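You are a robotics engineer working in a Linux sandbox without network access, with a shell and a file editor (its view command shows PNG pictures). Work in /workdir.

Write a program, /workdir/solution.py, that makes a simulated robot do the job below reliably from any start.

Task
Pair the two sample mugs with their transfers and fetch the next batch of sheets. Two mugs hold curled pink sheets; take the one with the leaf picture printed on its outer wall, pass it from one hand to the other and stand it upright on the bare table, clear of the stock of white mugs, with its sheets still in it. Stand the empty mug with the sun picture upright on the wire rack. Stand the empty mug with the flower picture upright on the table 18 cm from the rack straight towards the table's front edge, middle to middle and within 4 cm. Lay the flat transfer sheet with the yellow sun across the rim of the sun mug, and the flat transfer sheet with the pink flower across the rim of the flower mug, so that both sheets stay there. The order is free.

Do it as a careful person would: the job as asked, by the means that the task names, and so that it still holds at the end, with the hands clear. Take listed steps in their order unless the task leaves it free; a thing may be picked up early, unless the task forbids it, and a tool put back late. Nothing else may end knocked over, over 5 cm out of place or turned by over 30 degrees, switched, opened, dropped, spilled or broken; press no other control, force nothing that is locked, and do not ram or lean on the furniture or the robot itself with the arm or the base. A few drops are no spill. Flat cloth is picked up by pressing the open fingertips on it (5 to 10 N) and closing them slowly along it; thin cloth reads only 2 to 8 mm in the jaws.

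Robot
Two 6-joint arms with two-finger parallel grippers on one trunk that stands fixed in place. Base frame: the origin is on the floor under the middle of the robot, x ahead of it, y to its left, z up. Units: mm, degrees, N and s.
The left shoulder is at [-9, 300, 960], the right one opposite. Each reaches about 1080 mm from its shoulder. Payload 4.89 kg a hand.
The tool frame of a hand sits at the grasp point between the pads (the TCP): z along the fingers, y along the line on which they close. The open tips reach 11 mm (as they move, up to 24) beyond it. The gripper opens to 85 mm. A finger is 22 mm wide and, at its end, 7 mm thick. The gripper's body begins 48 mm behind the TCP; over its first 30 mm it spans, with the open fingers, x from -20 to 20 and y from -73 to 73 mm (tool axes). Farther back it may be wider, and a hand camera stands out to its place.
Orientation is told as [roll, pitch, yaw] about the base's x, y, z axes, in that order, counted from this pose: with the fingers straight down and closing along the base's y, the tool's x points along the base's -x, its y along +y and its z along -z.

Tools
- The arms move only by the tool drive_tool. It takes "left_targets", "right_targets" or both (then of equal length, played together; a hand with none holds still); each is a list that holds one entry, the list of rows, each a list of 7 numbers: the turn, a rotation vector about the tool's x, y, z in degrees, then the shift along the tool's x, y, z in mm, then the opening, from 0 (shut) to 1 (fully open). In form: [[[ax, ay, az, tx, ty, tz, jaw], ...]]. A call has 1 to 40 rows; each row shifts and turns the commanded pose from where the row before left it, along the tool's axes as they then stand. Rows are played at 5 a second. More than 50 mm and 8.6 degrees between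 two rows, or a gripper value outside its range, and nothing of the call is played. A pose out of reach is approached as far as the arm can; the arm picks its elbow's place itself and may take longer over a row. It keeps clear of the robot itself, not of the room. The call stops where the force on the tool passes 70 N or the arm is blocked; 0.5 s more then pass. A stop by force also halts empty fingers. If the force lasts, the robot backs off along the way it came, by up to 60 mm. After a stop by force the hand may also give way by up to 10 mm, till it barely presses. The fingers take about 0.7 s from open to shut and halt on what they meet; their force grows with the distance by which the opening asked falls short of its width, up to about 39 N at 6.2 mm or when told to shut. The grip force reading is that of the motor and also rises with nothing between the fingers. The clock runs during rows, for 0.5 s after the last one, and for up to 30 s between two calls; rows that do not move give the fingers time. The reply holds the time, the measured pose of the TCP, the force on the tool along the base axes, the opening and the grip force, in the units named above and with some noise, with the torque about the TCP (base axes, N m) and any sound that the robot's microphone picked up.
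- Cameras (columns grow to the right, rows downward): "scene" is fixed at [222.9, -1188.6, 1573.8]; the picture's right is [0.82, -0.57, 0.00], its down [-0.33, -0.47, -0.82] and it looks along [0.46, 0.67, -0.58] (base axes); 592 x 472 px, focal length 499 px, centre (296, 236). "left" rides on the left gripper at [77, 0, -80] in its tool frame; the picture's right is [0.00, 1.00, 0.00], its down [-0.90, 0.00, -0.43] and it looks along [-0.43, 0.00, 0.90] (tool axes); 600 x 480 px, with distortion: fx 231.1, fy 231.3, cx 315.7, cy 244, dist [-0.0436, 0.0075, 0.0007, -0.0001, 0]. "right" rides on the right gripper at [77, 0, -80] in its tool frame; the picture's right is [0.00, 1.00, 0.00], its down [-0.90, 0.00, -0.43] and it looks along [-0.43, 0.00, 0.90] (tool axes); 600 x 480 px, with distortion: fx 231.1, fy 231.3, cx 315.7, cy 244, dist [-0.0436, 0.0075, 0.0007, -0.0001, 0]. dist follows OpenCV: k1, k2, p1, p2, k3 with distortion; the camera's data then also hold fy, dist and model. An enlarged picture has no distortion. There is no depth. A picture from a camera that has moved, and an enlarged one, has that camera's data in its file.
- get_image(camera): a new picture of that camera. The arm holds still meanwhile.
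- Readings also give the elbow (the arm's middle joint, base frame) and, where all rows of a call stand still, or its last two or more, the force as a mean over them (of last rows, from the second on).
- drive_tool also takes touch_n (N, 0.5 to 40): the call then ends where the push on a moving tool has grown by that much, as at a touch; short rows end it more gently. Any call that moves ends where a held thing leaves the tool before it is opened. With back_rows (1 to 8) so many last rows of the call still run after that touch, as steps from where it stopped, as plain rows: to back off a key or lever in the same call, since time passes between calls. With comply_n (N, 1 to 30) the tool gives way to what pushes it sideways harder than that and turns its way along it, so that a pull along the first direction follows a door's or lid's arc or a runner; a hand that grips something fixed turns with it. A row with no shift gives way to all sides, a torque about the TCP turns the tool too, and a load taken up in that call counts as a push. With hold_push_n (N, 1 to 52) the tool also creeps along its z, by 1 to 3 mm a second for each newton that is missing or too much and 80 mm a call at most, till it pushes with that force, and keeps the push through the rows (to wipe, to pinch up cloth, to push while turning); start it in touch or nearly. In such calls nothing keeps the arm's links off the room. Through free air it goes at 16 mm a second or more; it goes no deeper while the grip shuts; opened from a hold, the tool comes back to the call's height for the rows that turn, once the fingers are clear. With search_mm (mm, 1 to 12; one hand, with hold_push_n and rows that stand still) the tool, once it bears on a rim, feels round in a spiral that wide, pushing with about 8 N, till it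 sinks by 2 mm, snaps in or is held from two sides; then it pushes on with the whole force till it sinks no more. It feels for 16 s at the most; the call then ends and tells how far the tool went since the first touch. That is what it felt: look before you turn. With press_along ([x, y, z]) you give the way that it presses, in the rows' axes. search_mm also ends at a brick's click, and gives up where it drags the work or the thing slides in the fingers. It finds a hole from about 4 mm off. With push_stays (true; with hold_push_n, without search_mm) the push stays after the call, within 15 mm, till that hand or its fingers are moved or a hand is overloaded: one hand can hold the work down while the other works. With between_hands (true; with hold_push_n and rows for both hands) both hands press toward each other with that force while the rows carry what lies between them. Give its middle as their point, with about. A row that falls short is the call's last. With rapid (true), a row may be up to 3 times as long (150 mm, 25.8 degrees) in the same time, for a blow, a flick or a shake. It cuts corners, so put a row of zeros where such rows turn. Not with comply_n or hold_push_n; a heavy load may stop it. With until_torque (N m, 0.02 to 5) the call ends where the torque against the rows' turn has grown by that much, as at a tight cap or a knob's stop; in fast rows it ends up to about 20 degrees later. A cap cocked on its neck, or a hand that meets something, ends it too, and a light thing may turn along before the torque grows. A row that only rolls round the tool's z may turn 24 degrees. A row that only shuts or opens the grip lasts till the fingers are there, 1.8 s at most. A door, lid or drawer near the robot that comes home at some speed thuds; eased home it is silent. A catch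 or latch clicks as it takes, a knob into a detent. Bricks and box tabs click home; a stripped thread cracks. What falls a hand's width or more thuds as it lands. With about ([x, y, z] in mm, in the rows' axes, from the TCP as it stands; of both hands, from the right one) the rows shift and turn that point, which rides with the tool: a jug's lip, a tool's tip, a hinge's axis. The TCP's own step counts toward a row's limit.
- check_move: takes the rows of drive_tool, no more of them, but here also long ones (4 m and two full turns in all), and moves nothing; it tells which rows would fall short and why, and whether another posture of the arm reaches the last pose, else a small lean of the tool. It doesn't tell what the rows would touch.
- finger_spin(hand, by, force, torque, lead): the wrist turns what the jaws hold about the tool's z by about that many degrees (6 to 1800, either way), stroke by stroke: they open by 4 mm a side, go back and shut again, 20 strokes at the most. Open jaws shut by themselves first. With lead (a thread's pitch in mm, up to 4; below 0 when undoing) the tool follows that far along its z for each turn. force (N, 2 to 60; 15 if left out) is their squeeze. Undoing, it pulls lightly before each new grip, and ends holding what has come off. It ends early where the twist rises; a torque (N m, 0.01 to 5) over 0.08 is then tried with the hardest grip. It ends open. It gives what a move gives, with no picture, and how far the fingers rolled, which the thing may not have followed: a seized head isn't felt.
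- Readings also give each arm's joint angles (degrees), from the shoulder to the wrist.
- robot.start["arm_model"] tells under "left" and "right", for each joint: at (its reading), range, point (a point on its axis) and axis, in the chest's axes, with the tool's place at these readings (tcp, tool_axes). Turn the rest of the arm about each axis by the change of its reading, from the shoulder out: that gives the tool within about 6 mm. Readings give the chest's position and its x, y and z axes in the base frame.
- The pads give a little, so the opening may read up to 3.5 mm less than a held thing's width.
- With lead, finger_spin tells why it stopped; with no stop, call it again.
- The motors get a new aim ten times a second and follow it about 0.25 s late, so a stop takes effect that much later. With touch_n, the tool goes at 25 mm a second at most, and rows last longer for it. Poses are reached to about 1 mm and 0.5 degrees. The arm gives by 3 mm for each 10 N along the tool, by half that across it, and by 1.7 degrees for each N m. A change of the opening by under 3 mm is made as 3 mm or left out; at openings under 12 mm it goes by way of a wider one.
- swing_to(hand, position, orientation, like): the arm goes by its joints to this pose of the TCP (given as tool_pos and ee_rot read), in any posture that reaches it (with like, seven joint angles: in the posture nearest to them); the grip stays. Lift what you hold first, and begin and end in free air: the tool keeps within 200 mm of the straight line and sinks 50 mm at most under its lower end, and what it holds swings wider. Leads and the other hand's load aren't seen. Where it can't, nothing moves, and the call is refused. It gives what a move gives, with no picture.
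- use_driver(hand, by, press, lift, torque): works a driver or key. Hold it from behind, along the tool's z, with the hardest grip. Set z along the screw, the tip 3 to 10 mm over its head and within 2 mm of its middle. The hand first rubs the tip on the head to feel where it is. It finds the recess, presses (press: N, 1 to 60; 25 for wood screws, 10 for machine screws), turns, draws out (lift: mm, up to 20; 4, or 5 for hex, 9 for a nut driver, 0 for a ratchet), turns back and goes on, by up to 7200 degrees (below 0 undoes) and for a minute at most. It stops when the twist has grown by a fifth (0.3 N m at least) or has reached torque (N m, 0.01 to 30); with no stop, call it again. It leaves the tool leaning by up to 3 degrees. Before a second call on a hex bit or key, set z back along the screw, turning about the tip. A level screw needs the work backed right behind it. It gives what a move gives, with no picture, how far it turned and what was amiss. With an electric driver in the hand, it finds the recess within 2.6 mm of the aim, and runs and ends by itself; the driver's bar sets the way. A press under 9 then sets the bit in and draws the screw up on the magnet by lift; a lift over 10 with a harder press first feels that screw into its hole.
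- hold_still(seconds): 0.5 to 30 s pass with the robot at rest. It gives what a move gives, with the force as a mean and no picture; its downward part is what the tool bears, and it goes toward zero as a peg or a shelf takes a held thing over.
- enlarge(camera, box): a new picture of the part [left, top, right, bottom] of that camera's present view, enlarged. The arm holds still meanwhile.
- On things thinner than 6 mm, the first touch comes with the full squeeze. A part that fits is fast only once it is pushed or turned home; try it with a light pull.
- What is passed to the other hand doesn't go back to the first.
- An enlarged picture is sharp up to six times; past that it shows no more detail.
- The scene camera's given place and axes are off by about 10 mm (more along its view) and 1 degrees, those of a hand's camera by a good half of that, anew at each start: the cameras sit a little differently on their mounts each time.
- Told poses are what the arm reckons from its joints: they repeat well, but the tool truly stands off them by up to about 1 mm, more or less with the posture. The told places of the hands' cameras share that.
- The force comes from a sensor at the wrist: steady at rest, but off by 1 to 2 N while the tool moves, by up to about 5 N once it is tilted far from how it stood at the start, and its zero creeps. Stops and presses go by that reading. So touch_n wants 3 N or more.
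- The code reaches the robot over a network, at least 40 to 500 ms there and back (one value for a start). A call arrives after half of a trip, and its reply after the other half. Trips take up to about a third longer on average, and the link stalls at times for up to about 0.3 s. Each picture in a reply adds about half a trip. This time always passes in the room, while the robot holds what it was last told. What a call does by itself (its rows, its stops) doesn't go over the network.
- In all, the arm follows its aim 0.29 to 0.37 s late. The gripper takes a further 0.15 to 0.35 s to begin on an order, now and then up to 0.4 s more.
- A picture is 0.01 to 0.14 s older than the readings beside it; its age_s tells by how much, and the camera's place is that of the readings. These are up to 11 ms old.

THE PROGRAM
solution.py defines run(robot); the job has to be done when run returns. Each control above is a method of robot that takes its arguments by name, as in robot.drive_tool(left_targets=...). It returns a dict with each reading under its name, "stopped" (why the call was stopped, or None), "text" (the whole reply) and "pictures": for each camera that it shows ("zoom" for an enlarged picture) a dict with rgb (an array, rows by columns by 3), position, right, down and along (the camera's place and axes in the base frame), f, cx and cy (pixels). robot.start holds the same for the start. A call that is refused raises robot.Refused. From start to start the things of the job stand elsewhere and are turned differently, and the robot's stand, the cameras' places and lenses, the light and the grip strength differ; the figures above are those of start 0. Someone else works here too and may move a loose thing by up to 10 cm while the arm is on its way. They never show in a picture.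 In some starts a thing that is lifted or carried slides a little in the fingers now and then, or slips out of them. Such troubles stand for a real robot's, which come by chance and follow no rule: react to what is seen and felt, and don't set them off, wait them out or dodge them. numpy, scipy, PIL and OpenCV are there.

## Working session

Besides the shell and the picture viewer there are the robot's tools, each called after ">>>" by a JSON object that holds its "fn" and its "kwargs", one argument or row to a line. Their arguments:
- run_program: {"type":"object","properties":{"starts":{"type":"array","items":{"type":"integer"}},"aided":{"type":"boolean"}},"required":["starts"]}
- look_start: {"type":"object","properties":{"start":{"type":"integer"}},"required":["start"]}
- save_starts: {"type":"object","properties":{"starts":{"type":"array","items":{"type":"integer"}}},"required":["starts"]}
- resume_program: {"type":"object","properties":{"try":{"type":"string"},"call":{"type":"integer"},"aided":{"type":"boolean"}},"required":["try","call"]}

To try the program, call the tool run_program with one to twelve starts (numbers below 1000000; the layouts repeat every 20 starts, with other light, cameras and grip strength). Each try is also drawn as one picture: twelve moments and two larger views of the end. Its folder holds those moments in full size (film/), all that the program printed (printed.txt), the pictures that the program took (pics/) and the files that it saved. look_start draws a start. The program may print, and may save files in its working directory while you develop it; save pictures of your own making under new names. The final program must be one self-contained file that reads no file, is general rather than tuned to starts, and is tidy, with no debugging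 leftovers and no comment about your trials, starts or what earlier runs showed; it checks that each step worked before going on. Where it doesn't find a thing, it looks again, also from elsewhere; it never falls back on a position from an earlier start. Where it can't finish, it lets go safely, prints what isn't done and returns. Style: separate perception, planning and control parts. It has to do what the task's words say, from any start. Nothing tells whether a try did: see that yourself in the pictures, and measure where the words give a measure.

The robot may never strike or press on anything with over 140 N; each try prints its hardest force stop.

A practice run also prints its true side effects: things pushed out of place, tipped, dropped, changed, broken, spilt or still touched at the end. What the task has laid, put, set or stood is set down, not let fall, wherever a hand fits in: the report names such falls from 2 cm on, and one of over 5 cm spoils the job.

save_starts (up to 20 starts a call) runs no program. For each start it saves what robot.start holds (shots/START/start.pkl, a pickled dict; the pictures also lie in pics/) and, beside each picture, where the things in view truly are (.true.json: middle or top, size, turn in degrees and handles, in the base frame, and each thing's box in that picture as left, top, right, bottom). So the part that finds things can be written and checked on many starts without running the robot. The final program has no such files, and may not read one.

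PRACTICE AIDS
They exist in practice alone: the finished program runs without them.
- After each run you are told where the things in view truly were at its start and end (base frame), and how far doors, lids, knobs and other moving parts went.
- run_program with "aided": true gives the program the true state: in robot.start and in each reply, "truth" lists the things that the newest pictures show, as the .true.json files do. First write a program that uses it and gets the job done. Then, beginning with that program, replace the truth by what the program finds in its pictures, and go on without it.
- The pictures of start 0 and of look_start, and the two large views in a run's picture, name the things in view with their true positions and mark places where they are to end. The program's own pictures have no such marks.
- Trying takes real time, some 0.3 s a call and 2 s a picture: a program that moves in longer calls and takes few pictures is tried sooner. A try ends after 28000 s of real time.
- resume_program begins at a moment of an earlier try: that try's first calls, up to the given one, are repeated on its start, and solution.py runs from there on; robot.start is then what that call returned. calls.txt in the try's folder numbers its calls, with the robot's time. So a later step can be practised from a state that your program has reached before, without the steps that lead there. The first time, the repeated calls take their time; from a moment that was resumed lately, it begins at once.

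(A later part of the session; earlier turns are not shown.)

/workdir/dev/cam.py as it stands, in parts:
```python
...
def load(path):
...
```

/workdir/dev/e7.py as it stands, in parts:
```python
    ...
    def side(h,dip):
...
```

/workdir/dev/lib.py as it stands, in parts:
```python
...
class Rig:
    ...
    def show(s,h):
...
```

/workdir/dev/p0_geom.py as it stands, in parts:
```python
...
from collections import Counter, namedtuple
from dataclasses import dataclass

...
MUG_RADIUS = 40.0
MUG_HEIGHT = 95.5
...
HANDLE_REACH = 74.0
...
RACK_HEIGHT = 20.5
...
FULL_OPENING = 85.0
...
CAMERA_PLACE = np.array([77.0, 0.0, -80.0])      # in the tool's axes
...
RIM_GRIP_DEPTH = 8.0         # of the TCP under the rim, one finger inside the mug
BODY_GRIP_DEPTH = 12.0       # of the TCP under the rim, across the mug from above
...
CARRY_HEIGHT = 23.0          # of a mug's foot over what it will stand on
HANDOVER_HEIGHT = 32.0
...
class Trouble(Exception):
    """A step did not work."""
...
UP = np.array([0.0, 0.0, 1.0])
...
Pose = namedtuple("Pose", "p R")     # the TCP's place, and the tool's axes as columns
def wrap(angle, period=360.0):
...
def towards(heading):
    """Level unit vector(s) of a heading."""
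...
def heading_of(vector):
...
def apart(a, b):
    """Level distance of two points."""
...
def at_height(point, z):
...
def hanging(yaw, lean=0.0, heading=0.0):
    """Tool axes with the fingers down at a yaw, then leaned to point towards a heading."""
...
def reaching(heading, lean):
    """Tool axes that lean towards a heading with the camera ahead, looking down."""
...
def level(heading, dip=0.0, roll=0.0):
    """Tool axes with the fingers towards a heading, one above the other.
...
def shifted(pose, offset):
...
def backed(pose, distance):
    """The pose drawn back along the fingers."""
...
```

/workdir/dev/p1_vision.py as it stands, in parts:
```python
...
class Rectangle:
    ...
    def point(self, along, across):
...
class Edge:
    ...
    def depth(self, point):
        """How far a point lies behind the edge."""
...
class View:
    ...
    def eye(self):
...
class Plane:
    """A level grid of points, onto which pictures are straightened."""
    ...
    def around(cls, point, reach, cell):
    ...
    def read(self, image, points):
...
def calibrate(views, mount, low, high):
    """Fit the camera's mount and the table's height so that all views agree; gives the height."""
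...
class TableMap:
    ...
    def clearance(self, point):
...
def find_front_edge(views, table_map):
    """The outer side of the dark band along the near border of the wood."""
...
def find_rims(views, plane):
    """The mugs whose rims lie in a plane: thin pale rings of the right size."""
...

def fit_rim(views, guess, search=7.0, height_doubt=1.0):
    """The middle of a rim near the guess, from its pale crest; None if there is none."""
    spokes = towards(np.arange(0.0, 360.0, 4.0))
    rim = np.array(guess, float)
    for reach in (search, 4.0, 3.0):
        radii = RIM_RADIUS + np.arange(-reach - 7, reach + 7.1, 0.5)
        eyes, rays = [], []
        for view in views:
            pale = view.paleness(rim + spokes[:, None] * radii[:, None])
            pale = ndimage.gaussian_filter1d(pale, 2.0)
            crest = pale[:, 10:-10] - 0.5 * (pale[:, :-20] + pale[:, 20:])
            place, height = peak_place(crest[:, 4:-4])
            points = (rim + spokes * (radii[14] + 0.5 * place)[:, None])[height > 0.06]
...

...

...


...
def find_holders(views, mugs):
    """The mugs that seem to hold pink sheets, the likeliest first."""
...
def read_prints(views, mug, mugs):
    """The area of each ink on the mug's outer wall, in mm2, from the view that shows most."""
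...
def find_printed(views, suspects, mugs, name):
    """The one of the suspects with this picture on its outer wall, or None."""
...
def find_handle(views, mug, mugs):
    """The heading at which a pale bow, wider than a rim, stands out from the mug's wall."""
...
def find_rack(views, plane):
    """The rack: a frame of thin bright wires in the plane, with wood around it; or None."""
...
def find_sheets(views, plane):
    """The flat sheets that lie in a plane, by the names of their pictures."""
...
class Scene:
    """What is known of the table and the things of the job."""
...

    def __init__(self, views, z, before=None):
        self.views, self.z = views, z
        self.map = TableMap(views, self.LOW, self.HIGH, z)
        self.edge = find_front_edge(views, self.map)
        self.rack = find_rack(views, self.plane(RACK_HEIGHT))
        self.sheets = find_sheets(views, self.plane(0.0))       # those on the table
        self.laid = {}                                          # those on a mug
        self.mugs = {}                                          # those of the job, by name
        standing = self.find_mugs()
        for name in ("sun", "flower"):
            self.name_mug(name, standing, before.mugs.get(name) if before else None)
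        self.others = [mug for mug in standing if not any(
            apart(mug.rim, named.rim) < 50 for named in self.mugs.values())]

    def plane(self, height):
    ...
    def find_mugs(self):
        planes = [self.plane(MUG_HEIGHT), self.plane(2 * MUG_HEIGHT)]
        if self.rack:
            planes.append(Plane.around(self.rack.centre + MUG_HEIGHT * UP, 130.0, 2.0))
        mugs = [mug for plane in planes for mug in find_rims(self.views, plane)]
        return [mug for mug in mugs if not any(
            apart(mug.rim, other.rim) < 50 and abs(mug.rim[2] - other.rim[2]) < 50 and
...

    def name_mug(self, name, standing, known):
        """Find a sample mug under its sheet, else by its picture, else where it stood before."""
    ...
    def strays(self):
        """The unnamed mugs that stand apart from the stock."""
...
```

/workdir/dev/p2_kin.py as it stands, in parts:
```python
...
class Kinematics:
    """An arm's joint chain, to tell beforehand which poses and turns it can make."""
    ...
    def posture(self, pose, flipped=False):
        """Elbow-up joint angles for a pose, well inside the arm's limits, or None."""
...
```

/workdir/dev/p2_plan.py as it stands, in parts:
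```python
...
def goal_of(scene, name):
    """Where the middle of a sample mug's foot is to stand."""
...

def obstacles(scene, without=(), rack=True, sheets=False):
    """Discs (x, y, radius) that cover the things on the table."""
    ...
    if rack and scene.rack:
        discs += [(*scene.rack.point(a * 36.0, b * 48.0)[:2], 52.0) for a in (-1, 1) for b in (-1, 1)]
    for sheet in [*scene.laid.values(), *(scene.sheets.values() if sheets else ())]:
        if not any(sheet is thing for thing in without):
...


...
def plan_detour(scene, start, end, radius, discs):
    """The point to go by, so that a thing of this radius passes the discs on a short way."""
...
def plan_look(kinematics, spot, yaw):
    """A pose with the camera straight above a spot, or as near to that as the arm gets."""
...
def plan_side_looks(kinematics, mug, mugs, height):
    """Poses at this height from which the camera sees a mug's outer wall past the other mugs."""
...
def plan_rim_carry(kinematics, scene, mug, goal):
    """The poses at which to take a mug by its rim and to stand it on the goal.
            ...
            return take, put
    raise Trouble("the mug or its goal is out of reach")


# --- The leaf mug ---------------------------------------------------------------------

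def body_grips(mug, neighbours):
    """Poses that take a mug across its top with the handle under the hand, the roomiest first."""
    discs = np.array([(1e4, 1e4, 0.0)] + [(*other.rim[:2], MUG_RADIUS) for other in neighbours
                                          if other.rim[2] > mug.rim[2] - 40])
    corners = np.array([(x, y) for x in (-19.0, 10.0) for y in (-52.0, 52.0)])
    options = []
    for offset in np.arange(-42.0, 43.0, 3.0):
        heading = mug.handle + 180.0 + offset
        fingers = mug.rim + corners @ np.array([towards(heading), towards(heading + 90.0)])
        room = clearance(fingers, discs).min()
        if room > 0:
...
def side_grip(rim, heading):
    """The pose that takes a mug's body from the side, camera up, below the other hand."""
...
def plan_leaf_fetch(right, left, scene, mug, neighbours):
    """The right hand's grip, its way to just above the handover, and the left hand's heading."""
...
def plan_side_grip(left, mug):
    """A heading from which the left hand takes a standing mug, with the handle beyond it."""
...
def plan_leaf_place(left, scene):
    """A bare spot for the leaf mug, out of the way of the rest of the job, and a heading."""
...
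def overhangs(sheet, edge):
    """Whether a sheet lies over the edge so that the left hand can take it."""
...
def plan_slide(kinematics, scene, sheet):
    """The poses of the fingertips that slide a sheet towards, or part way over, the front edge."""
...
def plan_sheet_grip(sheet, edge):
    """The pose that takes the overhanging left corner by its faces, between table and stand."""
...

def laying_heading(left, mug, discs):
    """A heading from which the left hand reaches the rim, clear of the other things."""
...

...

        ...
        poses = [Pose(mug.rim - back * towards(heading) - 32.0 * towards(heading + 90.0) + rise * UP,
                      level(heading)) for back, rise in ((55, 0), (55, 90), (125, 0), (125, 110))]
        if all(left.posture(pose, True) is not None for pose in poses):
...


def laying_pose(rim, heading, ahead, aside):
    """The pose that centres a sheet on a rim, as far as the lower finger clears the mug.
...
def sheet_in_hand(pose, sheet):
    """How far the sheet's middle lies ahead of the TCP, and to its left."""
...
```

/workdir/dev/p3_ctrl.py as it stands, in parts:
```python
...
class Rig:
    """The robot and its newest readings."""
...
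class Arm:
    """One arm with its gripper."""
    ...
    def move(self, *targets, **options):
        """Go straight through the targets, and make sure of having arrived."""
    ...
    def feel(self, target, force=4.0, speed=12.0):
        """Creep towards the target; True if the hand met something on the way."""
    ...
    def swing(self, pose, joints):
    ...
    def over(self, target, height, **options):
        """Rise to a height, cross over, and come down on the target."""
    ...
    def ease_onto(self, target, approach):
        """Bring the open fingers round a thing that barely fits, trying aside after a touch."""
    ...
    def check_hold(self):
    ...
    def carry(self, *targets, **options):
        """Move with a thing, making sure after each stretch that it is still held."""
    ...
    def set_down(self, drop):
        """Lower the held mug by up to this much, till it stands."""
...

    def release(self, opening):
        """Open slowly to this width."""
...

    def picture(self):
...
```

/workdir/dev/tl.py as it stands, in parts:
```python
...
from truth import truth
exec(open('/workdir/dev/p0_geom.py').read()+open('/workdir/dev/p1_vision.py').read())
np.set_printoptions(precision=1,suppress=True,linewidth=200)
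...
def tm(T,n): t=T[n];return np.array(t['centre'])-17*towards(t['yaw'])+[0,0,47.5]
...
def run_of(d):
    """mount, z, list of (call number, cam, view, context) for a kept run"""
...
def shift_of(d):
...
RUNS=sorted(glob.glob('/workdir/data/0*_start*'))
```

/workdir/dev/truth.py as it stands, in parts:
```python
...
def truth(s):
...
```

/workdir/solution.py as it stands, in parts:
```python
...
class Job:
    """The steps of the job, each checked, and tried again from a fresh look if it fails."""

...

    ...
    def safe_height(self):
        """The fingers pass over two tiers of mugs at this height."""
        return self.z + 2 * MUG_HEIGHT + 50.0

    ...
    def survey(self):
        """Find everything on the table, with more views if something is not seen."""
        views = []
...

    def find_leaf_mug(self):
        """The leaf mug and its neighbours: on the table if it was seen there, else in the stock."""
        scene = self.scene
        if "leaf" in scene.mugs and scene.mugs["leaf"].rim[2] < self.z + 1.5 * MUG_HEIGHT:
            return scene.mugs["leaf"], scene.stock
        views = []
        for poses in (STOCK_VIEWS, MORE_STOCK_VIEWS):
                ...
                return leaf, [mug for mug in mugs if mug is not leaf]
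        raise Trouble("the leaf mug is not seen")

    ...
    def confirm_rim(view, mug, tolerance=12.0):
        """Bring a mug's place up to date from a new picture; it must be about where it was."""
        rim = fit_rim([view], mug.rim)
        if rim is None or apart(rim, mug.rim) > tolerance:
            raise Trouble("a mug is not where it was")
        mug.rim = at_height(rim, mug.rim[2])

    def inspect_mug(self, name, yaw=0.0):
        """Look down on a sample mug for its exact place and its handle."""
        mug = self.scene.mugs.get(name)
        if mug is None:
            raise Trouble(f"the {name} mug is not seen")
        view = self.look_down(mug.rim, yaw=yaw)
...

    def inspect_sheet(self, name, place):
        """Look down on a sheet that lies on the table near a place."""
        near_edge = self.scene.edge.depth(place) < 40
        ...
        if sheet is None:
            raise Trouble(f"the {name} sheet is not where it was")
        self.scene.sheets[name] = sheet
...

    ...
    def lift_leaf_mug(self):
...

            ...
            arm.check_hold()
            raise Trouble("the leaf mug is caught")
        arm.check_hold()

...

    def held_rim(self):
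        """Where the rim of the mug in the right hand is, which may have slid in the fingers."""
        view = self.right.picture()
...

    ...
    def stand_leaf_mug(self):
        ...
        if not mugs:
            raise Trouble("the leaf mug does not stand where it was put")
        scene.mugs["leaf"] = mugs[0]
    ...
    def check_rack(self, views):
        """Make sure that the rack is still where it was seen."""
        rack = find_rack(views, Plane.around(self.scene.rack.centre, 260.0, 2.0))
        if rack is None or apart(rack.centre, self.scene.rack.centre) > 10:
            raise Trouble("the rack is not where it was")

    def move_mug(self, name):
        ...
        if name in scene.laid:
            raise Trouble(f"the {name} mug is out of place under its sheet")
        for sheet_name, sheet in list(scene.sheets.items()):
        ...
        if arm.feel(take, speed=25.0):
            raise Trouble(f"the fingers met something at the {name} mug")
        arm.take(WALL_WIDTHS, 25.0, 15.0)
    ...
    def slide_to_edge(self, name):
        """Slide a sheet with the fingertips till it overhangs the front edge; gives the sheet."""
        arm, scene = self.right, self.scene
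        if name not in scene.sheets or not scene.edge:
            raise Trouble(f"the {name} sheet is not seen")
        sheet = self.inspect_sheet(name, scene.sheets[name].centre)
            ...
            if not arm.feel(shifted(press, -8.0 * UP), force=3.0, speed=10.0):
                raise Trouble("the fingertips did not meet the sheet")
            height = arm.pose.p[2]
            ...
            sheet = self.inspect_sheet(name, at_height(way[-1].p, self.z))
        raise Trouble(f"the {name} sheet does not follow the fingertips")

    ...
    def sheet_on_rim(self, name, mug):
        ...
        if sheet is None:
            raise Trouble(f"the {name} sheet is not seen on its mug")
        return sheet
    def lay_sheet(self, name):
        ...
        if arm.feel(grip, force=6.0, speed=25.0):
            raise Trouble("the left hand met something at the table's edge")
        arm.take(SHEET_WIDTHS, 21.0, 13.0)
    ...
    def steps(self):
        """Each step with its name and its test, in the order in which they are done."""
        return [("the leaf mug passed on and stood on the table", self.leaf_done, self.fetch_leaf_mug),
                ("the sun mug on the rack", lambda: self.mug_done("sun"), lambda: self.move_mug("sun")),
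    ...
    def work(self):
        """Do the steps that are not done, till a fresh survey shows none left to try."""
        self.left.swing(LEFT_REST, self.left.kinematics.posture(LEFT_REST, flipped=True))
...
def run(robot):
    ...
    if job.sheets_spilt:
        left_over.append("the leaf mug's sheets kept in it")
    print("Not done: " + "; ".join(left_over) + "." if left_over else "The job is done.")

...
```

```bash
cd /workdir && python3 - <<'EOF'
import re
p='dev/p1_vision.py';s=open(p).read()
s=s.replace("def __init__(self, views, z, before=None):","def __init__(self, views, z, known):")
s=s.replace("self.name_mug(name, standing, before.mugs.get(name) if before else None)","self.name_mug(name, standing, known.get(name))")
s=s.replace('''def fit_rim(views, guess,''','''def find_stock(views, low, high, z):
    """The mugs that stand in one or two tiers on a table of this height."""
    return [mug for tier in (1, 2)
            for mug in find_rims(views, Plane(low, high, z + tier * MUG_HEIGHT, 2.0))]


def fit_rim(views, guess,''')
s=s.replace('''        planes = [self.plane(MUG_HEIGHT), self.plane(2 * MUG_HEIGHT)]
        if self.rack:
            planes.append(Plane.around(self.rack.centre + MUG_HEIGHT * UP, 130.0, 2.0))
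        mugs = [mug for plane in planes for mug in find_rims(self.views, plane)]
''','''        mugs = find_stock(self.views, self.LOW, self.HIGH, self.z)
        if self.rack:
            mugs += find_rims(self.views, Plane.around(self.rack.centre + MUG_HEIGHT * UP, 130.0, 2.0))
''')
open(p,'w').write(s)

p='dev/p2_plan.py';s=open(p).read()
s=s.replace('''def obstacles(scene, without=(), rack=True, sheets=False):''','''def discs_of_rack(rack):
    return [(*rack.point(a * 36.0, b * 48.0)[:2], 52.0) for a in (-1, 1) for b in (-1, 1)]


def obstacles(scene, without=(), rack=True, sheets=False):''')
s=s.replace('''        discs += [(*scene.rack.point(a * 36.0, b * 48.0)[:2], 52.0) for a in (-1, 1) for b in (-1, 1)]
''','''        discs += discs_of_rack(scene.rack)
''')
s=s.replace('''    raise Trouble("the mug or its goal is out of reach")

''','''    raise Trouble("the mug or its goal is out of reach")


def plan_mug_way(scene, mug, goal, take, put):
    """The poses that carry a mug low over the table, or over the rack if it comes near that."""
    via = plan_detour(scene, mug.rim, at_height(goal, mug.rim[2]), HANDLE_REACH,
                      obstacles(scene, without=[mug], rack=goal[2] < scene.rack.centre[2]))
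    path = np.linspace([mug.rim, goal], via, 25)
    near_rack = clearance(path, np.array(discs_of_rack(scene.rack))).min() < MUG_RADIUS + 10.0
    floor = scene.rack.centre[2] if near_rack else scene.z
    height = floor + CARRY_HEIGHT + MUG_HEIGHT - RIM_GRIP_DEPTH
    return [Pose(at_height(pose.p, height), pose.R)
            for pose in (take, shifted(take, via - mug.rim), put)]

''')
s=s.replace('''def laying_heading(''','''def above_edge(grip):
    """The pose by which the left hand comes to a grip at the table's edge."""
    return Pose(grip.p + (80.0, 120.0, 220.0), level(-65.0, 15.0, 15.0))


def laying_heading(''')
open(p,'w').write(s)

p='dev/p3_ctrl.py';s=open(p).read()
s=s.replace('''    def release(self, opening):''','''    def put_back(self):
        """Take the held mug back the way that it came, and stand it there."""
        origin, *way = self.trail
        self.move(*way[::-1], shifted(origin, 22.0 * UP), speed=120.0)
        self.feel(shifted(origin, -(HANDOVER_HEIGHT + 35.0) * UP))
        self.release(self.width + 30.0)

    def release(self, opening):''')
open(p,'w').write(s)
EOF
cat > dev/p4_job.py <<'EOF'
# ======================================================================================
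# The job
# ======================================================================================

def viewpoint(x, y, z, R):
    return Pose(np.array([x, y, z], float), R)


# The right camera sees the table from these poses; they differ enough to calibrate it.
TABLE_VIEWS = [viewpoint(560, -300, 1080, hanging(0)),
               viewpoint(560, -330, 1030, hanging(80)),
               viewpoint(770, -200, 1040, hanging(0, 10, 0)),
               viewpoint(660, 110, 1050, hanging(-30)),
               viewpoint(560, -200, 1010, hanging(-90, 15, 90)),
               viewpoint(480, -260, 1000, hanging(-140, 20, 40))]
MORE_TABLE_VIEWS = [viewpoint(720, -330, 1040, reaching(10, 20)),
                    viewpoint(700, -80, 1040, reaching(50, 20)),
                    viewpoint(520, 80, 1020, hanging(-80)),
                    viewpoint(480, -120, 1080, hanging(0))]
STOCK_VIEWS = [viewpoint(700, -760, 1100, reaching(-10, 25)),
               viewpoint(730, -900, 1070, reaching(-20, 30))]
MORE_STOCK_VIEWS = [viewpoint(720, -1000, 1060, reaching(-28, 35)),
                    viewpoint(830, -930, 1060, reaching(-22, 38)),
                    viewpoint(560, -880, 1080, reaching(-25, 25)),
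                    viewpoint(800, -600, 1080, reaching(0, 28))]
STOCK_AREA = ((380.0, -1250.0), (1120.0, -420.0))
LEFT_REST = viewpoint(560, 410, 1060, level(-8, 15))
RIGHT_REST = viewpoint(520, -220, 1060, reaching(90, 20))

MUG_WIDTHS = (72.0, 83.5)        # what the fingers read across a mug, its wall and a sheet
WALL_WIDTHS = (2.5, 12.0)
SHEET_WIDTHS = (0.5, 6.0)

Step = namedtuple("Step", "name done action")
HeldSheet = namedtuple("HeldSheet", "name place")


class Job:
    """The steps of the job, each checked, and tried again from a fresh look if it fails."""

    TRIES = 4                        # of a step
    ROUNDS = 14                      # of looking afresh

    def __init__(self, robot):
        rig = Rig(robot)
        self.left, self.right = Arm(rig, "left"), Arm(rig, "right")
        self.z = None                # the table's height
        self.scene = None
        self.known_mugs = {}         # the sample mugs, as they were last seen
        self.held_sheet = None
        self.leaf_passed = False
        self.leaf_stands = False
        self.sheets_spilt = False
        self.tries = Counter()

    # --- Looking ----------------------------------------------------------------------

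    @property
    def safe_height(self):
        """The fingers pass over two tiers of mugs at this height."""
        return np.inf if self.z is None else self.z + 2 * MUG_HEIGHT + 50.0

    def view_from(self, pose):
        arm = self.right
        height = max(pose.p[2], min(arm.pose.p[2], self.safe_height + 20.0))
        arm.over(pose, height, opening=FULL_OPENING, settle=1)
        return arm.picture()

    def look_down(self, point, height=240.0, yaw=0.0):
        """A picture from straight above a point, the fingers at this height over the table."""
        return self.view_from(plan_look(self.right.kinematics, at_height(point, self.z + height), yaw))

    def side_looks(self, mug, mugs):
        return plan_side_looks(self.right.kinematics, mug, mugs,
                               max(self.safe_height, mug.rim[2] + 75.0))

    def survey_poses(self):
        yield TABLE_VIEWS
        yield MORE_TABLE_VIEWS
        if len(self.scene.mugs) < 2:
            yield [pose for mug in self.scene.strays()[:3]
                   for pose in self.side_looks(mug, self.scene.others)]

    def survey(self):
        """Find everything on the table, with more views if something is not seen."""
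        views = []
        in_hand = {f"the {self.held_sheet.name} sheet"} if self.held_sheet else set()
        for poses in self.survey_poses():
            views += [self.view_from(pose) for pose in poses]
            if self.z is None:
                self.z = calibrate(views, self.right.mount, Scene.LOW, Scene.HIGH)
            self.scene = Scene(views, self.z, self.known_mugs)
            missing = self.scene.missing() - in_hand
            if not missing:
                break
        else:
            print(f"Not seen: {', '.join(sorted(missing))}.")
        self.known_mugs.update(self.scene.mugs)

    def leaf_haunts(self):
        """Views with the mugs that they show: of the table, then of the stock."""
        yield list(self.scene.views), self.scene.others
        views = []
        for poses in (STOCK_VIEWS, MORE_STOCK_VIEWS):
            views += [self.view_from(pose) for pose in poses]
            yield views, find_stock(views, *STOCK_AREA, self.z)

    def find_leaf_mug(self):
        """The leaf mug and the mugs round it; those with pink sheets are seen from the side."""
        for views, mugs in self.leaf_haunts():
            holders = find_holders(views, mugs)
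            for pose in (pose for mug in holders for pose in self.side_looks(mug, mugs)):
                views.append(self.view_from(pose))
                leaf = find_printed(views, holders, mugs, "leaf")
                if leaf:
                    views.append(self.look_down(leaf.rim, max(240.0, leaf.rim[2] + 75.0 - self.z)))
                    self.confirm_rim(views[-1], leaf)
                    leaf.handle = find_handle(views, leaf, mugs)
                    return leaf, [mug for mug in mugs if mug is not leaf]
        raise Trouble("the leaf mug is not seen")

    @staticmethod
    def confirm_rim(view, mug, tolerance=12.0):
        """Bring a mug's place up to date from a new picture; it must be about where it was."""
        rim = fit_rim([view], mug.rim)
        if rim is None or apart(rim, mug.rim) > tolerance:
            raise Trouble("a mug is not where it was")
        mug.rim = at_height(rim, mug.rim[2])

    def inspect_mug(self, name, yaw=0.0):
        """Look down on a sample mug for its exact place and its handle."""
        mug = self.scene.mugs.get(name)
        if mug is None:
            raise Trouble(f"the {name} mug is not seen")
        view = self.look_down(mug.rim, yaw=yaw)
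        self.confirm_rim(view, mug)
        mug.handle = find_handle([view], mug, self.scene.others)
        return mug

    def confirm_sheet(self, view, name, place):
        """Bring the place of a sheet on the table up to date from a new picture."""
        sheet = find_sheets([view], Plane.around(place, 200.0, 2.0)).get(name)
        if sheet is None:
            raise Trouble(f"the {name} sheet is not where it was")
        self.scene.sheets[name] = sheet
        return sheet

    def inspect_sheet(self, name, place):
        """Look down on a sheet that lies on the table near a place."""
        if self.scene.edge.depth(place) < 40:
            view = self.look_down(place + 30.0 * towards(self.scene.edge.inward), 150.0)
        else:
            view = self.look_down(place)
        return self.confirm_sheet(view, name, place)

    def check_rack(self):
        """Make sure that the rack is still where it was seen."""
        centre = self.scene.rack.centre
        view = self.look_down(centre - 30.0 * towards(self.scene.edge.inward))
        rack = find_rack([view], Plane.around(centre, 260.0, 2.0))
        if rack is None or apart(rack.centre, centre) > 10:
            raise Trouble("the rack is not where it was")

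    # --- The leaf mug -----------------------------------------------------------------

    def fetch_leaf_mug(self):
        mug, neighbours = self.find_leaf_mug()
        self.scene.others = [other for other in self.scene.others if apart(other.rim, mug.rim) > 30]
        if self.leaf_passed:
            self.retake_leaf_mug(mug)
        else:
            self.hand_over(self.lift_leaf_mug(mug, neighbours))
        self.stand_leaf_mug()

    def lift_leaf_mug(self, mug, neighbours):
        """Bring the leaf mug to the place of the handover; gives the left hand's heading."""
        arm = self.right
        grip, way, heading = plan_leaf_fetch(arm.kinematics, self.left.kinematics, self.scene,
                                             mug, neighbours)
        arm.move(Pose(at_height(grip.p, arm.pose.p[2]), grip.R))
        arm.move(Pose(mug.rim + 28.0 * UP, grip.R), speed=70.0, settle=1)
        self.confirm_rim(arm.picture(), mug, 4.0)
        arm.ease_onto(Pose(mug.rim - BODY_GRIP_DEPTH * UP, grip.R), -34.0 * UP)
        arm.take(MUG_WIDTHS, 70.0)
        caught = arm.feel(shifted(arm.pose, 20.0 * UP), force=14.0, speed=20.0)
        arm.check_hold()
        if caught:
            raise Trouble("the leaf mug is caught")
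        arm.carry(way[0], speed=80.0)
        arm.carry(way[1], speed=170.0, spin_speed=32.0)
        arm.carry(way[2], speed=100.0, settle=1)
        arm.trail = [arm.pose]
        return heading

    def held_rim(self):
        """Where the rim of the mug in the right hand is, which may have slid in the fingers."""
        view = self.right.picture()
        as_taken = self.right.pose.p + BODY_GRIP_DEPTH * UP
        rims = (fit_rim([view], as_taken - slid * UP, height_doubt=20.0) for slid in (0.0, 8.0, 16.0))
        return next((rim for rim in rims if rim is not None), as_taken)

    def approach_side(self, rim, heading):
        """Bring the open left hand down beside a mug."""
        take, ahead = side_grip(rim, heading), towards(heading)
        self.left.move(shifted(take, 130.0 * UP - 100.0 * ahead), shifted(take, -90.0 * ahead),
                       opening=FULL_OPENING)

    def take_from_side(self, rim, heading):
        take, ahead = side_grip(rim, heading), towards(heading)
        self.left.move(shifted(take, -50.0 * ahead), speed=60.0)
        self.left.ease_onto(take, 50.0 * ahead)
        self.left.take(MUG_WIDTHS, 70.0)

    def hand_over(self, heading):
        left, right = self.left, self.right
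        rim = self.held_rim()
        drop = (rim[2] - MUG_HEIGHT - self.z - HANDOVER_HEIGHT) * UP
        right.carry(shifted(right.pose, -drop), speed=50.0)
        self.approach_side(rim - drop, heading)
        rim = self.held_rim()
        right.check_hold()
        self.take_from_side(rim, heading)
        right.release(FULL_OPENING)
        self.leaf_passed = True
        right.move(backed(right.pose, 60.0), speed=50.0)
        right.move(RIGHT_REST)
        left.check_hold()

    def retake_leaf_mug(self, mug):
        """Take the leaf mug, which has been passed on already, from the table."""
        heading = plan_side_grip(self.left.kinematics, mug)
        self.right.over(RIGHT_REST, RIGHT_REST.p[2])
        self.approach_side(mug.rim, heading)
        self.take_from_side(mug.rim, heading)
        self.left.carry(shifted(self.left.pose, HANDOVER_HEIGHT * UP), speed=40.0)

    def stand_leaf_mug(self):
        arm, scene = self.left, self.scene
        spot, heading = plan_leaf_place(arm.kinematics, scene)
        end = Pose(at_height(spot, arm.pose.p[2]), side_grip(spot, heading).R)
        via = plan_detour(scene, arm.pose.p, end.p, HANDLE_REACH, obstacles(scene))
        arm.carry(Pose(via, side_grip(via, heading_of(via - arm.kinematics.base) - 15.0).R), end,
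                  speed=120.0, spin_speed=25.0)
        arm.set_down(HANDOVER_HEIGHT + 20.0)
        arm.release(FULL_OPENING)
        arm.move(shifted(arm.pose, -60.0 * towards(heading)), speed=40.0)
        arm.move(shifted(arm.pose, 120.0 * UP), settle=1)
        view = arm.picture()
        mugs = find_rims([view], Plane.around(spot + MUG_HEIGHT * UP, 110.0, 2.0))
        arm.move(LEFT_REST)
        if not mugs:
            raise Trouble("the leaf mug does not stand where it was put")
        scene.others.append(mugs[0])
        self.sheets_spilt = pinkness([view], mugs[0], []) < 0.016
        self.leaf_stands = True

    # --- The sample mugs --------------------------------------------------------------

    def mug_done(self, name):
        mug = self.scene.mugs.get(name)
        return mug is not None and apart(mug.rim, goal_of(self.scene, name)) < 22

    def move_mug(self, name):
        arm, scene = self.right, self.scene
        goal = goal_of(scene, name)
        if name in scene.laid:
            raise Trouble(f"the {name} mug is out of place under its sheet")
        for sheet_name, sheet in list(scene.sheets.items()):
            if apart(sheet.centre, goal) < 170:
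                self.slide_to_edge(sheet_name)
        self.check_rack()
        mug = self.inspect_mug(name)
        take, put = plan_rim_carry(arm.kinematics, scene, mug, goal)

        arm.move(Pose(at_height(take.p, arm.pose.p[2] - 30.0), take.R), shifted(take, 42.0 * UP),
                 settle=1)
        before = mug.rim
        self.confirm_rim(arm.picture(), mug, 5.0)
        take = shifted(take, mug.rim - before)
        lift, *way = plan_mug_way(scene, mug, goal, take, put)
        arm.grip(38.0)
        if arm.feel(take, speed=25.0):
            raise Trouble(f"the fingers met something at the {name} mug")
        arm.take(WALL_WIDTHS, 25.0, 15.0)
        arm.carry(lift, speed=50.0)
        arm.carry(*way, speed=130.0)
        arm.set_down(lift.p[2] - put.p[2] + 8.0)
        arm.release(38.0)
        arm.move(shifted(arm.pose, 50.0 * UP), speed=80.0)
        mug.rim = goal + MUG_HEIGHT * UP
        self.inspect_mug(name)

    # --- The flat sheets --------------------------------------------------------------

    def slide_to_edge(self, name):
        """Slide a sheet with the fingertips till it overhangs the front edge; gives the sheet."""
        arm, scene = self.right, self.scene
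        if name not in scene.sheets or not scene.edge:
            raise Trouble(f"the {name} sheet is not seen")
        sheet = self.inspect_sheet(name, scene.sheets[name].centre)
        for _ in range(5):
            if overhangs(sheet, scene.edge):
                return sheet
            press, *way = plan_slide(arm.kinematics, scene, sheet)
            arm.move(Pose(at_height(press.p, self.z + 150.0), press.R), shifted(press, 55.0 * UP),
                     settle=1)
            if apart(self.confirm_sheet(arm.picture(), name, sheet.centre).centre, sheet.centre) > 6:
                raise Trouble(f"the {name} sheet has moved")
            arm.move(shifted(press, 12.0 * UP), speed=80.0, opening=42.0)
            if not arm.feel(shifted(press, -8.0 * UP), force=3.0, speed=10.0):
                raise Trouble("the fingertips did not meet the sheet")
            height = arm.pose.p[2]
            arm.move(*(Pose(at_height(pose.p, height), pose.R) for pose in way), speed=55.0,
                     spin_speed=15.0, hold_push_n=4.0)
            arm.move(shifted(arm.pose, 20.0 * UP), speed=40.0)
            sheet = self.inspect_sheet(name, at_height(way[-1].p, self.z))
        raise Trouble(f"the {name} sheet does not follow the fingertips")

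    def take_sheet(self, name, sheet):
        """Take an overhanging sheet with the left hand and lift it."""
        arm = self.left
        grip = plan_sheet_grip(sheet, self.scene.edge)
        ready = backed(grip, 40.0)
        arm.move(above_edge(grip), shifted(ready, 80.0 * UP), opening=30.0)
        arm.move(ready, speed=90.0)
        if arm.feel(grip, force=6.0, speed=25.0):
            raise Trouble("the left hand met something at the table's edge")
        arm.take(SHEET_WIDTHS, 21.0, 13.0)
        del self.scene.sheets[name]
        self.held_sheet = HeldSheet(name, sheet_in_hand(grip, sheet))
        arm.carry(shifted(grip, 170.0 * UP), speed=100.0)

    def return_sheet(self):
        """Lay the sheet in the left hand back over the table's edge."""
        arm, origin = self.left, self.left.trail[0]
        arm.move(above_edge(origin), shifted(origin, 100.0 * UP))
        arm.move(origin, speed=50.0)
        arm.release(21.0)
        self.held_sheet = None
        self.rest_left()

    def lower_sheet(self, mug, heading):
        """Bring the held sheet onto a rim that the right camera has just seen in its place.

        The far corner droops: it is brought beyond the rim, lowered, and drawn back level.
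        """
        arm = self.left
        lay = laying_pose(mug.rim, heading, *self.held_sheet.place)
        beyond = 15.0 * towards(heading_of(mug.rim - lay.p))
        rolled = level(heading, roll=12.0)
        arm.carry(Pose(backed(lay, 95.0).p + 75.0 * UP, rolled), speed=130.0)
        self.confirm_rim(self.right.picture(), mug, 5.0)
        arm.carry(Pose(lay.p + beyond + 70.0 * UP, rolled), speed=130.0)
        arm.carry(Pose(lay.p + beyond + 22.0 * UP, rolled), speed=45.0)
        arm.move(Pose(lay.p + 12.0 * UP, level(heading, roll=6.0)), shifted(lay, 3.0 * UP),
                 speed=22.0, spin_speed=10.0)
        arm.check_hold()

    def sheet_on_rim(self, name, mug):
        """The sheet that the right camera sees at the height of a mug's rim, or None."""
        return find_sheets([self.right.picture()], Plane.around(mug.rim, 130.0, 2.0)).get(name)

    def sheet_done(self, name):
        sheet, mug = self.scene.laid.get(name), self.scene.mugs.get(name)
        return bool(sheet and mug) and apart(sheet.centre, mug.rim) < 22

    def lay_sheet(self, name):
        arm, scene = self.left, self.scene
        if self.held_sheet and self.held_sheet.name != name:
            self.return_sheet()
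            raise Trouble("the other sheet had to be laid back")
        sheet = None if self.held_sheet else self.slide_to_edge(name)
        mug = self.inspect_mug(name, yaw=-60.0)
        self.right.move(shifted(self.right.pose, 70.0 * UP))
        heading = laying_heading(arm.kinematics, mug, obstacles(scene, without=[mug], rack=False))
        if sheet:
            self.take_sheet(name, sheet)
        self.lower_sheet(mug, heading)
        sheet = self.sheet_on_rim(name, mug)
        if sheet is None:
            arm.carry(shifted(arm.pose, 70.0 * UP), speed=80.0)
            self.lower_sheet(mug, heading)
            sheet = self.sheet_on_rim(name, mug)
        place = sheet_in_hand(arm.pose, sheet) if sheet else self.held_sheet.place
        lay = laying_pose(mug.rim, heading, *place)
        arm.move(shifted(lay, 3.0 * UP), lay, speed=15.0)
        arm.release(21.0)
        self.held_sheet = None
        arm.move(backed(lay, 50.0), speed=50.0)
        arm.move(shifted(backed(lay, 70.0), 110.0 * UP), LEFT_REST)
        sheet = self.sheet_on_rim(name, mug)
        if sheet is None:
            raise Trouble(f"the {name} sheet is not seen on its mug")
        scene.laid[name] = sheet

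    # --- Going through the steps ------------------------------------------------------

    def rest_left(self):
        arm = self.left
        if np.linalg.norm(arm.pose.p - LEFT_REST.p) > 20:
            arm.move(backed(arm.pose, 85.0), speed=50.0)
            arm.over(LEFT_REST, min(LEFT_REST.p[2], self.z + 210.0))

    def raise_right(self):
        arm = self.right
        if arm.pose.p[2] < self.safe_height - 5:
            arm.move(backed(arm.pose, 40.0), speed=50.0)
            arm.move(Pose(at_height(arm.pose.p, self.safe_height + 40.0), arm.pose.R))

    def clear_hands(self):
        """Stand back a mug that a hand still holds, and withdraw both hands."""
        left, right = self.left, self.right
        for arm in (left, right):
            if arm.trail and not arm.holding:
                arm.release(arm.width + 30.0)
        if not left.holding:
            self.held_sheet = None
        if right.holding:
            self.rest_left()
            right.put_back()
        self.raise_right()
        if left.holding and not self.held_sheet:
            left.put_back()
        self.rest_left()

    def steps(self):
        """The steps in the order in which they are done."""
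        steps = [Step("the leaf mug passed on and stood on the table", lambda: self.leaf_stands,
                      self.fetch_leaf_mug)]
        steps += [Step(f"the {name} mug in its place", partial(self.mug_done, name),
                       partial(self.move_mug, name)) for name in ("sun", "flower")]
        steps += [Step(f"the {name} sheet on its mug", partial(self.sheet_done, name),
                       partial(self.lay_sheet, name)) for name in ("flower", "sun")]
        return steps

    def undone(self):
        if not (self.scene and self.scene.rack and self.scene.edge):
            return self.steps()
        return [step for step in self.steps() if not step.done()]

    def next_step(self):
        return next((step for step in self.undone() if self.tries[step.name] < self.TRIES), None)

    def work(self):
        """Do the steps that are not done, till a fresh survey shows none left to try."""
        self.left.swing(LEFT_REST, self.left.kinematics.posture(LEFT_REST, flipped=True))
        for _ in range(self.ROUNDS):
            try:
                if self.scene:
                    self.clear_hands()
                self.survey()
                if not self.next_step():
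                    return
                while step := self.next_step():
                    self.tries[step.name] += 1
                    step.action()
            except Trouble as trouble:
                print(f"Looking again: {trouble}.")

    def let_go(self):
        """Leave nothing in the hands, and the hands clear of everything."""
        if self.scene:
            self.clear_hands()
        if self.held_sheet:
            self.right.over(STOCK_VIEWS[0], STOCK_VIEWS[0].p[2])
            self.return_sheet()

    def report(self):
        left_over = [step.name for step in self.undone()]
        if self.sheets_spilt:
            left_over.append("the leaf mug's sheets kept in it")
        return f"Not done: {'; '.join(left_over)}." if left_over else "The job is done."


def run(robot):
    job = Job(robot)
    for stage in (job.work, job.let_go):
        try:
            stage()
        except Exception as error:
            print(f"Stopping: {error!r}.")
    print(job.report())
EOF
sed -i 's/^from dataclasses import dataclass$/from dataclasses import dataclass\nfrom functools import partial/' dev/p0_geom.py
cat > dev/dbg2.py <<'EOF'

def _log(*a):
    with open('log.txt','a') as f: print('#',*a,file=f)
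def _wrap(name,show):
    fn=globals()[name]
    def w(*a,**k):
        r=fn(*a,**k);_log(name,show(r,a));return r
    globals()[name]=w
_wrap('calibrate',lambda r,a:(round(r,1),a[1].error.round(2).tolist()))
_wrap('fit_rim',lambda r,a:(r,'guess',np.array(a[1])))
_wrap('find_handle',lambda r,a:r)
_wrap('find_rack',lambda r,a:r and (r.centre,r.angle))
_wrap('find_front_edge',lambda r,a:r)
_wrap('find_sheets',lambda r,a:{k:(v.centre,round(v.angle,1)) for k,v in r.items()})
_wrap('find_printed',lambda r,a:(a[3],r,[{k:int(v) for k,v in read_prints(a[0],m,a[2]).items()} for m in ([r] if r and a[3]!='leaf' else a[1][:3])]))
_wrap('find_holders',lambda r,a:[(m.rim,round(m.strength,2),round(pinkness(a[0],m,a[1]),3)) for m in r])
_wrap('laying_heading',lambda r,a:r)
_wrap('sheet_in_hand',lambda r,a:np.array(r))
_pink=pinkness
def pinkness(views,mug,mugs):
    r=_pink(views,mug,mugs)
    if not mugs: _log('pinkness',round(r,3))
    return r
for _n in('survey','fetch_leaf_mug','lift_leaf_mug','hand_over','retake_leaf_mug','stand_leaf_mug','move_mug','slide_to_edge','lay_sheet','take_sheet','return_sheet','clear_hands'):
    def _mk(n,fn):
        def w(self,*a):
            _log('>>>>',n,*[x for x in a if isinstance(x,str)])
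            try: return fn(self,*a)
            except Trouble as t: _log('!!!!',n,t);raise
            except Exception:
                import traceback;_log(traceback.format_exc());raise
        return w
    setattr(Job,_n,_mk(_n,getattr(Job,_n)))
_sd=Arm.set_down
def _set_down(self,drop):
    if self.side=='right': self.picture()
    return _sd(self,drop)
Arm.set_down=_set_down
EOF
python3 --version; cat dev/p0_geom.py dev/p1_vision.py dev/p2_kin.py dev/p2_plan.py dev/p3_ctrl.py dev/p4_job.py > /tmp/sol.py; python3 -m pyflakes /tmp/sol.py 2>&1 | head; python3 -c "exec(open('/tmp/sol.py').read())"
```

```text
Python 3.13.15
python3.13: No module named pyflakes
```

```bash
cd /workdir && python3 - <<'EOF'
p='dev/p1_vision.py';s=open(p).read()
s=s.replace("def __init__(self, views, z, known):","def __init__(self, views, z, before):")
s=s.replace('''        self.edge = find_front_edge(views, self.map)
        self.rack = find_rack(views, self.plane(RACK_HEIGHT))
''','''        self.edge = find_front_edge(views, self.map) or (before and before.edge)
        self.rack = find_rack(views, self.plane(RACK_HEIGHT)) or (before and before.rack)
''')
s=s.replace('''        standing = self.find_mugs()
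        for name in ("sun", "flower"):
            self.name_mug(name, standing, known.get(name))
''','''        self.last_seen = dict(before.last_seen) if before else {}
        standing = self.find_mugs()
        for name in ("sun", "flower"):
            self.name_mug(name, standing, self.last_seen.get(name))
        self.last_seen.update(self.mugs)
''')
open(p,'w').write(s)
p='dev/p2_plan.py';s=open(p).read()
s=s.replace("((55, 0), (55, 90), (125, 0), (125, 110))","((55, 0), (55, 90), (125, 0), (150, 110))")
open(p,'w').write(s)
p='dev/p4_job.py';s=open(p).read()
s=s.replace("        self.known_mugs = {}         # the sample mugs, as they were last seen\n","")
s=s.replace('''        views = []
        in_hand =''','''        before, views = self.scene, []
        in_hand =''')
s=s.replace('''Scene(views, self.z, self.known_mugs)
            missing = self.scene.missing() - in_hand
            if not missing:
                break
        else:
            print(f"Not seen: {', '.join(sorted(missing))}.")
        self.known_mugs.update(self.scene.mugs)
''','''Scene(views, self.z, before)
            missing = self.scene.missing() - in_hand
            if not missing:
                return
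        print(f"Not seen: {', '.join(sorted(missing))}.")
''')
s=s.replace('''        mug = self.scene.mugs.get(name)
        return mug is not None and apart(mug.rim, goal_of(self.scene, name)) < 22
''','''        scene = self.scene
        return bool(name in scene.mugs and scene.rack and scene.edge) and \\
            apart(scene.mugs[name].rim, goal_of(scene, name)) < 22
''')
s=s.replace('''        if not (self.scene and self.scene.rack and self.scene.edge):
            return self.steps()
        return [step for step in self.steps() if not step.done()]
''','''        return [step for step in self.steps() if not (self.scene and step.done())]
''')
s=s.replace("        self.right.over(RIGHT_REST, RIGHT_REST.p[2])\n        self.approach_side","        self.rest_right()\n        self.approach_side")
s=s.replace('''            self.right.over(STOCK_VIEWS[0], STOCK_VIEWS[0].p[2])
''','')
s=s.replace('''        arm, origin = self.left, self.left.trail[0]
''','''        arm, origin = self.left, self.left.trail[0]
        self.rest_right()
''')
s=s.replace("arm.over(LEFT_REST, min(LEFT_REST.p[2], self.z + 210.0))","arm.over(LEFT_REST, self.z + 210.0)")
s=s.replace('''    def raise_right(self):''','''    def rest_right(self):
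        self.right.over(RIGHT_REST, RIGHT_REST.p[2])

    def raise_right(self):''')
open(p,'w').write(s)
EOF
cat > dev/t_6.py <<'EOF'
from tl import *
import pickle
exec(open('/workdir/dev/p2_kin.py').read()+open('/workdir/dev/p2_plan.py').read())
from multiprocessing import Pool
def one(d):
    out=[]
    s=int(d.split('start')[-1])%20
    st=pickle.load(open(f'/workdir/shots/{s}/start.pkl','rb'))
    R,L=(Kinematics(st['arm_model'][h],np.array(st['chest position'])) for h in('right','left'))
    z,V=run_of(d);sh=shift_of(d);T=truth(s)
    t=time.time()
    sc=Scene(V[:6],z,None)
    out.append(f'{d[-12:]} miss {sc.missing()} t={time.time()-t:.1f} tableholders {[(m.rim.round(),round(pinkness(V[:6],m,sc.others),3)) for m in find_holders(V[:6],sc.others)]} strays {[(m.rim-sh).astype(int).tolist() for m in sc.strays()]}')
    for n in('sun','flower'):
        m=sc.mugs.get(n);tt=T.get(n+' mug')
        if m is None or tt is None: continue
        top=[v for v in V if v.ctx.startswith(('move_mug','slide')) and apart(v.eye,m.rim)<40 and v.eye[2]>1050][:1]
        out.append(f'   {n} err {(m.rim-tm(T,n+" mug"))[:2].round(1)} h {wrap(m.handle-tt["yaw"]):.0f} top {top and wrap(find_handle(top,m,sc.others)-tt["yaw"])}')
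    S=[v for v in V if v.ctx=='fetch_leaf_mug'][:2]
    mugs=find_stock(S,(380.,-1250.),(1120.,-420.),z)
    H=find_holders(S,mugs)
    out.append(f'   holders {[((m.rim-sh).astype(int).tolist(),round(pinkness(S,m,mugs),3)) for m in H]}')
    leaf=min(mugs,key=lambda m:np.linalg.norm(m.rim-sh-[816,-838,951]))
    out.append(f'   side {[[(p.p-sh).astype(int).tolist() for p in plan_side_looks(R,m,mugs,max(z+241,m.rim[2]+75))] for m in H]}')
    leaf.handle=128.
    t=time.time()
    grip,way,heading=plan_leaf_fetch(R,L,sc,leaf,[m for m in mugs if m is not leaf])
    look=plan_look(R,at_height(leaf.rim,leaf.rim[2]+75),0.)
    out.append(f'   grip h {heading_of(grip.R[:,2]):.0f} q7 {R.posture(grip)[6]:.0f} look q7 {R.posture(look)[6]:.0f} off {apart(look.p+look.R@CAMERA_PLACE,leaf.rim):.0f} give {way[-1].p.round()} q7 {R.posture(way[-1])[6]:.0f} L {heading} place {plan_leaf_place(L,sc)[0].round()} t={time.time()-t:.1f}')
    return '\n'.join(out)
if __name__=='__main__':
    with Pool(4) as p:
        for o in p.imap(one,RUNS): print(o)
EOF
cd dev && nproc && time python3 t_6.py
```

```text
2
a/009_start0 miss set() t=15.8 tableholders [] strays [[948, 348, 855], [984, -512, 855]]
   sun err [-2.  0.] h -3 top 0.0
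   flower err [-4.4  0.4] h -4 top 2.0
   holders [([736, -820, 950], 0.029), ([816, -838, 950], 0.027)]
   side [[[653, -970, 1025], [547, -756, 1025], [761, -650, 1025]], [[738, -990, 1025], [835, -667, 1025]]]
   grip h -28 q7 167 look q7 155 off 0 give [565.  40. 895.] q7 78 L -58.0 place [785. 139. 760.] t=0.2
a/010_start1 miss set() t=15.2 tableholders [] strays [[948, 348, 856], [984, -512, 856]]
   sun err [-2.  0.] h -3 top 0.0
   flower err [-2.2  1.4] h -5 top -2.0
   holders [([816, -840, 951], 0.027), ([738, -820, 951], 0.018)]
   side [[[745, -996, 1026], [827, -668, 1026]], [[663, -974, 1026], [546, -766, 1026], [753, -649, 1026]]]
   grip h -25 q7 167 look q7 -124 off 0 give [566.  40. 896.] q7 78 L -58.0 place [786. 180. 760.] t=0.2
/010_start10 miss set() t=14.2 tableholders [] strays [[948, 350, 855]]
   sun err [0.2 2.6] h 1 top 1.0
   flower err [-2.  2.] h -30 top 0.0
   holders [([818, -838, 951], 0.025), ([738, -820, 951], 0.022)]
   side [[[744, -993, 1026], [832, -667, 1026]], [[660, -972, 1026], [547, -762, 1026], [757, -649, 1026]]]
   grip h -25 q7 167 look q7 155 off 0 give [556.  40. 896.] q7 78 L -58.0 place [796. 221. 760.] t=0.2
a/010_start2 miss set() t=14.1 tableholders [] strays [[948, 346, 855], [984, -512, 855]]
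   sun err [0. 0.] h 0 top 0.0
   flower err [-1.8  1.7] h -3 top 0.0
   holders [([816, -840, 951], 0.03), ([738, -820, 951], 0.016)]
   side [[[745, -996, 1026], [827, -668, 1026]], [[663, -974, 1026], [546, -766, 1026], [753, -649, 1026]]]
   grip h -25 q7 167 look q7 -124 off 0 give [546.  40. 896.] q7 79 L -58.0 place [745. 260. 760.] t=0.1
a/010_start3 miss set() t=15.6 tableholders [] strays [[948, 346, 855]]
   sun err [0. 0.] h 0 top 0.0
   flower err [-2.4  0.8] h -4 top -1.0
   holders [([816, -840, 951], 0.031), ([738, -822, 951], 0.019)]
   side [[[745, -996, 1026], [827, -668, 1026]], [[663, -976, 1026], [546, -768, 1026], [754, -651, 1026]]]
   grip h -25 q7 167 look q7 -124 off 0 give [546.  40. 896.] q7 79 L -58.0 place [726. 340. 760.] t=0.1
a/010_start4 miss set() t=15.4 tableholders [] strays [[950, 348, 855]]
   sun err [0. 0.] h -3 top 0.0
   flower err [-2.  0.] h -6 top 0.0
   holders [([816, -840, 951], 0.029), ([738, -822, 951], 0.015)]
   side [[[745, -996, 1026], [827, -668, 1026]], [[663, -976, 1026], [546, -768, 1026], [754, -651, 1026]]]
   grip h -25 q7 167 look q7 -124 off 0 give [566.  40. 896.] q7 78 L -58.0 place [806. 140. 760.] t=0.2
a/010_start8 miss {'the sun mug'} t=14.8 tableholders [] strays [[620, -348, 855]]
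   flower err [-2.  0.] h -3 top 0.0
   holders [([816, -838, 950], 0.03), ([738, -820, 950], 0.018)]
   side [[[749, -996, 1025], [822, -666, 1025]], [[667, -976, 1025], [544, -771, 1025], [749, -648, 1025]]]
   grip h -25 q7 167 look q7 -62 off 0 give [516.  80. 895.] q7 83 L -58.0 place [716. 240. 760.] t=0.1
011_start111 miss set() t=14.4 tableholders [] strays [[948, 348, 855]]
   sun err [-2.  2.] h -3 top -3.0
   flower err [-2.8  1.9] h -3 top -3.0
   holders [([816, -838, 951], 0.027), ([738, -820, 951], 0.018)]
   side [[[745, -994, 1026], [827, -666, 1026]], [[663, -974, 1026], [546, -766, 1026], [753, -649, 1026]]]
   grip h -25 q7 167 look q7 -124 off 0 give [546.  40. 896.] q7 79 L -58.0 place [745. 260. 760.] t=0.2
011_start132 miss set() t=15.6 tableholders [] strays [[948, 348, 855], [986, -512, 855]]
   sun err [0. 0.] h -3 top 0.0
   flower err [-2.  0.] h -6 top 0.0
   holders [([818, -840, 950], 0.029), ([738, -822, 950], 0.017)]
   side [[[747, -996, 1025], [829, -668, 1025]], [[663, -976, 1025], [546, -768, 1025], [754, -651, 1025]]]
   grip h -25 q7 167 look q7 -124 off 0 give [526.  40. 895.] q7 79 L -58.0 place [725. 321. 760.] t=0.2
011_start153 miss set() t=12.6 tableholders [] strays [[946, 346, 855]]
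   sun err [-2.  0.] h -3 top 0.0
   flower err [-4.  0.] h -3 top 0.0
   holders [([816, -838, 951], 0.028), ([736, -820, 951], 0.025)]
   side [[[733, -988, 1026], [840, -668, 1026]], [[647, -967, 1026], [549, -749, 1026], [767, -651, 1026]]]
   grip h -28 q7 165 look q7 -97 off 0 give [555.  40. 896.] q7 78 L -58.0 place [735. 120. 760.] t=0.3
011_start174 miss set() t=16.1 tableholders [] strays [[948, 346, 855], [980, -512, 855]]
   sun err [-2.  0.] h -3 top 0.0
   flower err [-4.  0.] h -3 top 0.0
   holders [([816, -838, 951], 0.037), ([736, -820, 951], 0.02)]
   side [[[741, -992, 1026], [832, -667, 1026]], [[656, -971, 1026], [546, -759, 1026], [757, -649, 1026]]]
   grip h -28 q7 168 look q7 -95 off 0 give [554.  39. 896.] q7 78 L -58.0 place [735. 179. 760.] t=0.1
/011_start25 miss set() t=16.2 tableholders [] strays []
   sun err [-2. -2.] h 0 top 0.0
   flower err [-4.2 -1.4] h -5 top -2.0
   holders [([814, -840, 952], 0.041)]
   side [[[751, -999, 1027], [816, -668, 1027]]]
   grip h -22 q7 166 look q7 -121 off 0 give [566.  39. 897.] q7 78 L -58.0 place [786. 219. 761.] t=0.4
/011_start46 miss set() t=13.2 tableholders [] strays [[472, -682, 855]]
   sun err [0. 2.] h -3 top -3.0
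   flower err [-2.  0.] h -3 top 0.0
   holders [([816, -840, 950], 0.042), ([556, -848, 855], 0.023)]
   side [[[753, -999, 1025], [818, -668, 1025]], []]
   grip h -22 q7 166 look q7 -121 off 0 give [566.  40. 895.] q7 78 L -58.0 place [786. 201. 760.] t=0.6
/011_start67 miss set() t=9.8 tableholders [] strays [[950, 348, 855], [988, -512, 855]]
   sun err [0. 0.] h -3 top 0.0
   flower err [0.2 0.2] h 1 top 1.0
   holders [([738, -820, 950], 0.027), ([818, -840, 950], 0.027)]
   side [[[655, -970, 1025], [549, -756, 1025], [762, -650, 1025]], [[740, -992, 1025], [837, -669, 1025]]]
   grip h -28 q7 167 look q7 155 off 0 give [568.  39. 895.] q7 78 L -58.0 place [788. 119. 760.] t=0.1
/011_start89 miss set() t=10.6 tableholders [] strays [[948, 348, 855]]
   sun err [0. 0.] h 0 top 0.0
   flower err [-1.7  0.3] h -2 top 1.0
   holders [([816, -838, 950], 0.03), ([738, -820, 950], 0.019)]
   side [[[745, -994, 1025], [827, -666, 1025]], [[663, -974, 1025], [546, -766, 1025], [753, -649, 1025]]]
   grip h -25 q7 167 look q7 -124 off 0 give [566.  40. 895.] q7 78 L -58.0 place [766. 199. 760.] t=0.1
real	1m10.368s
user	2m8.042s
sys	0m7.855s
```

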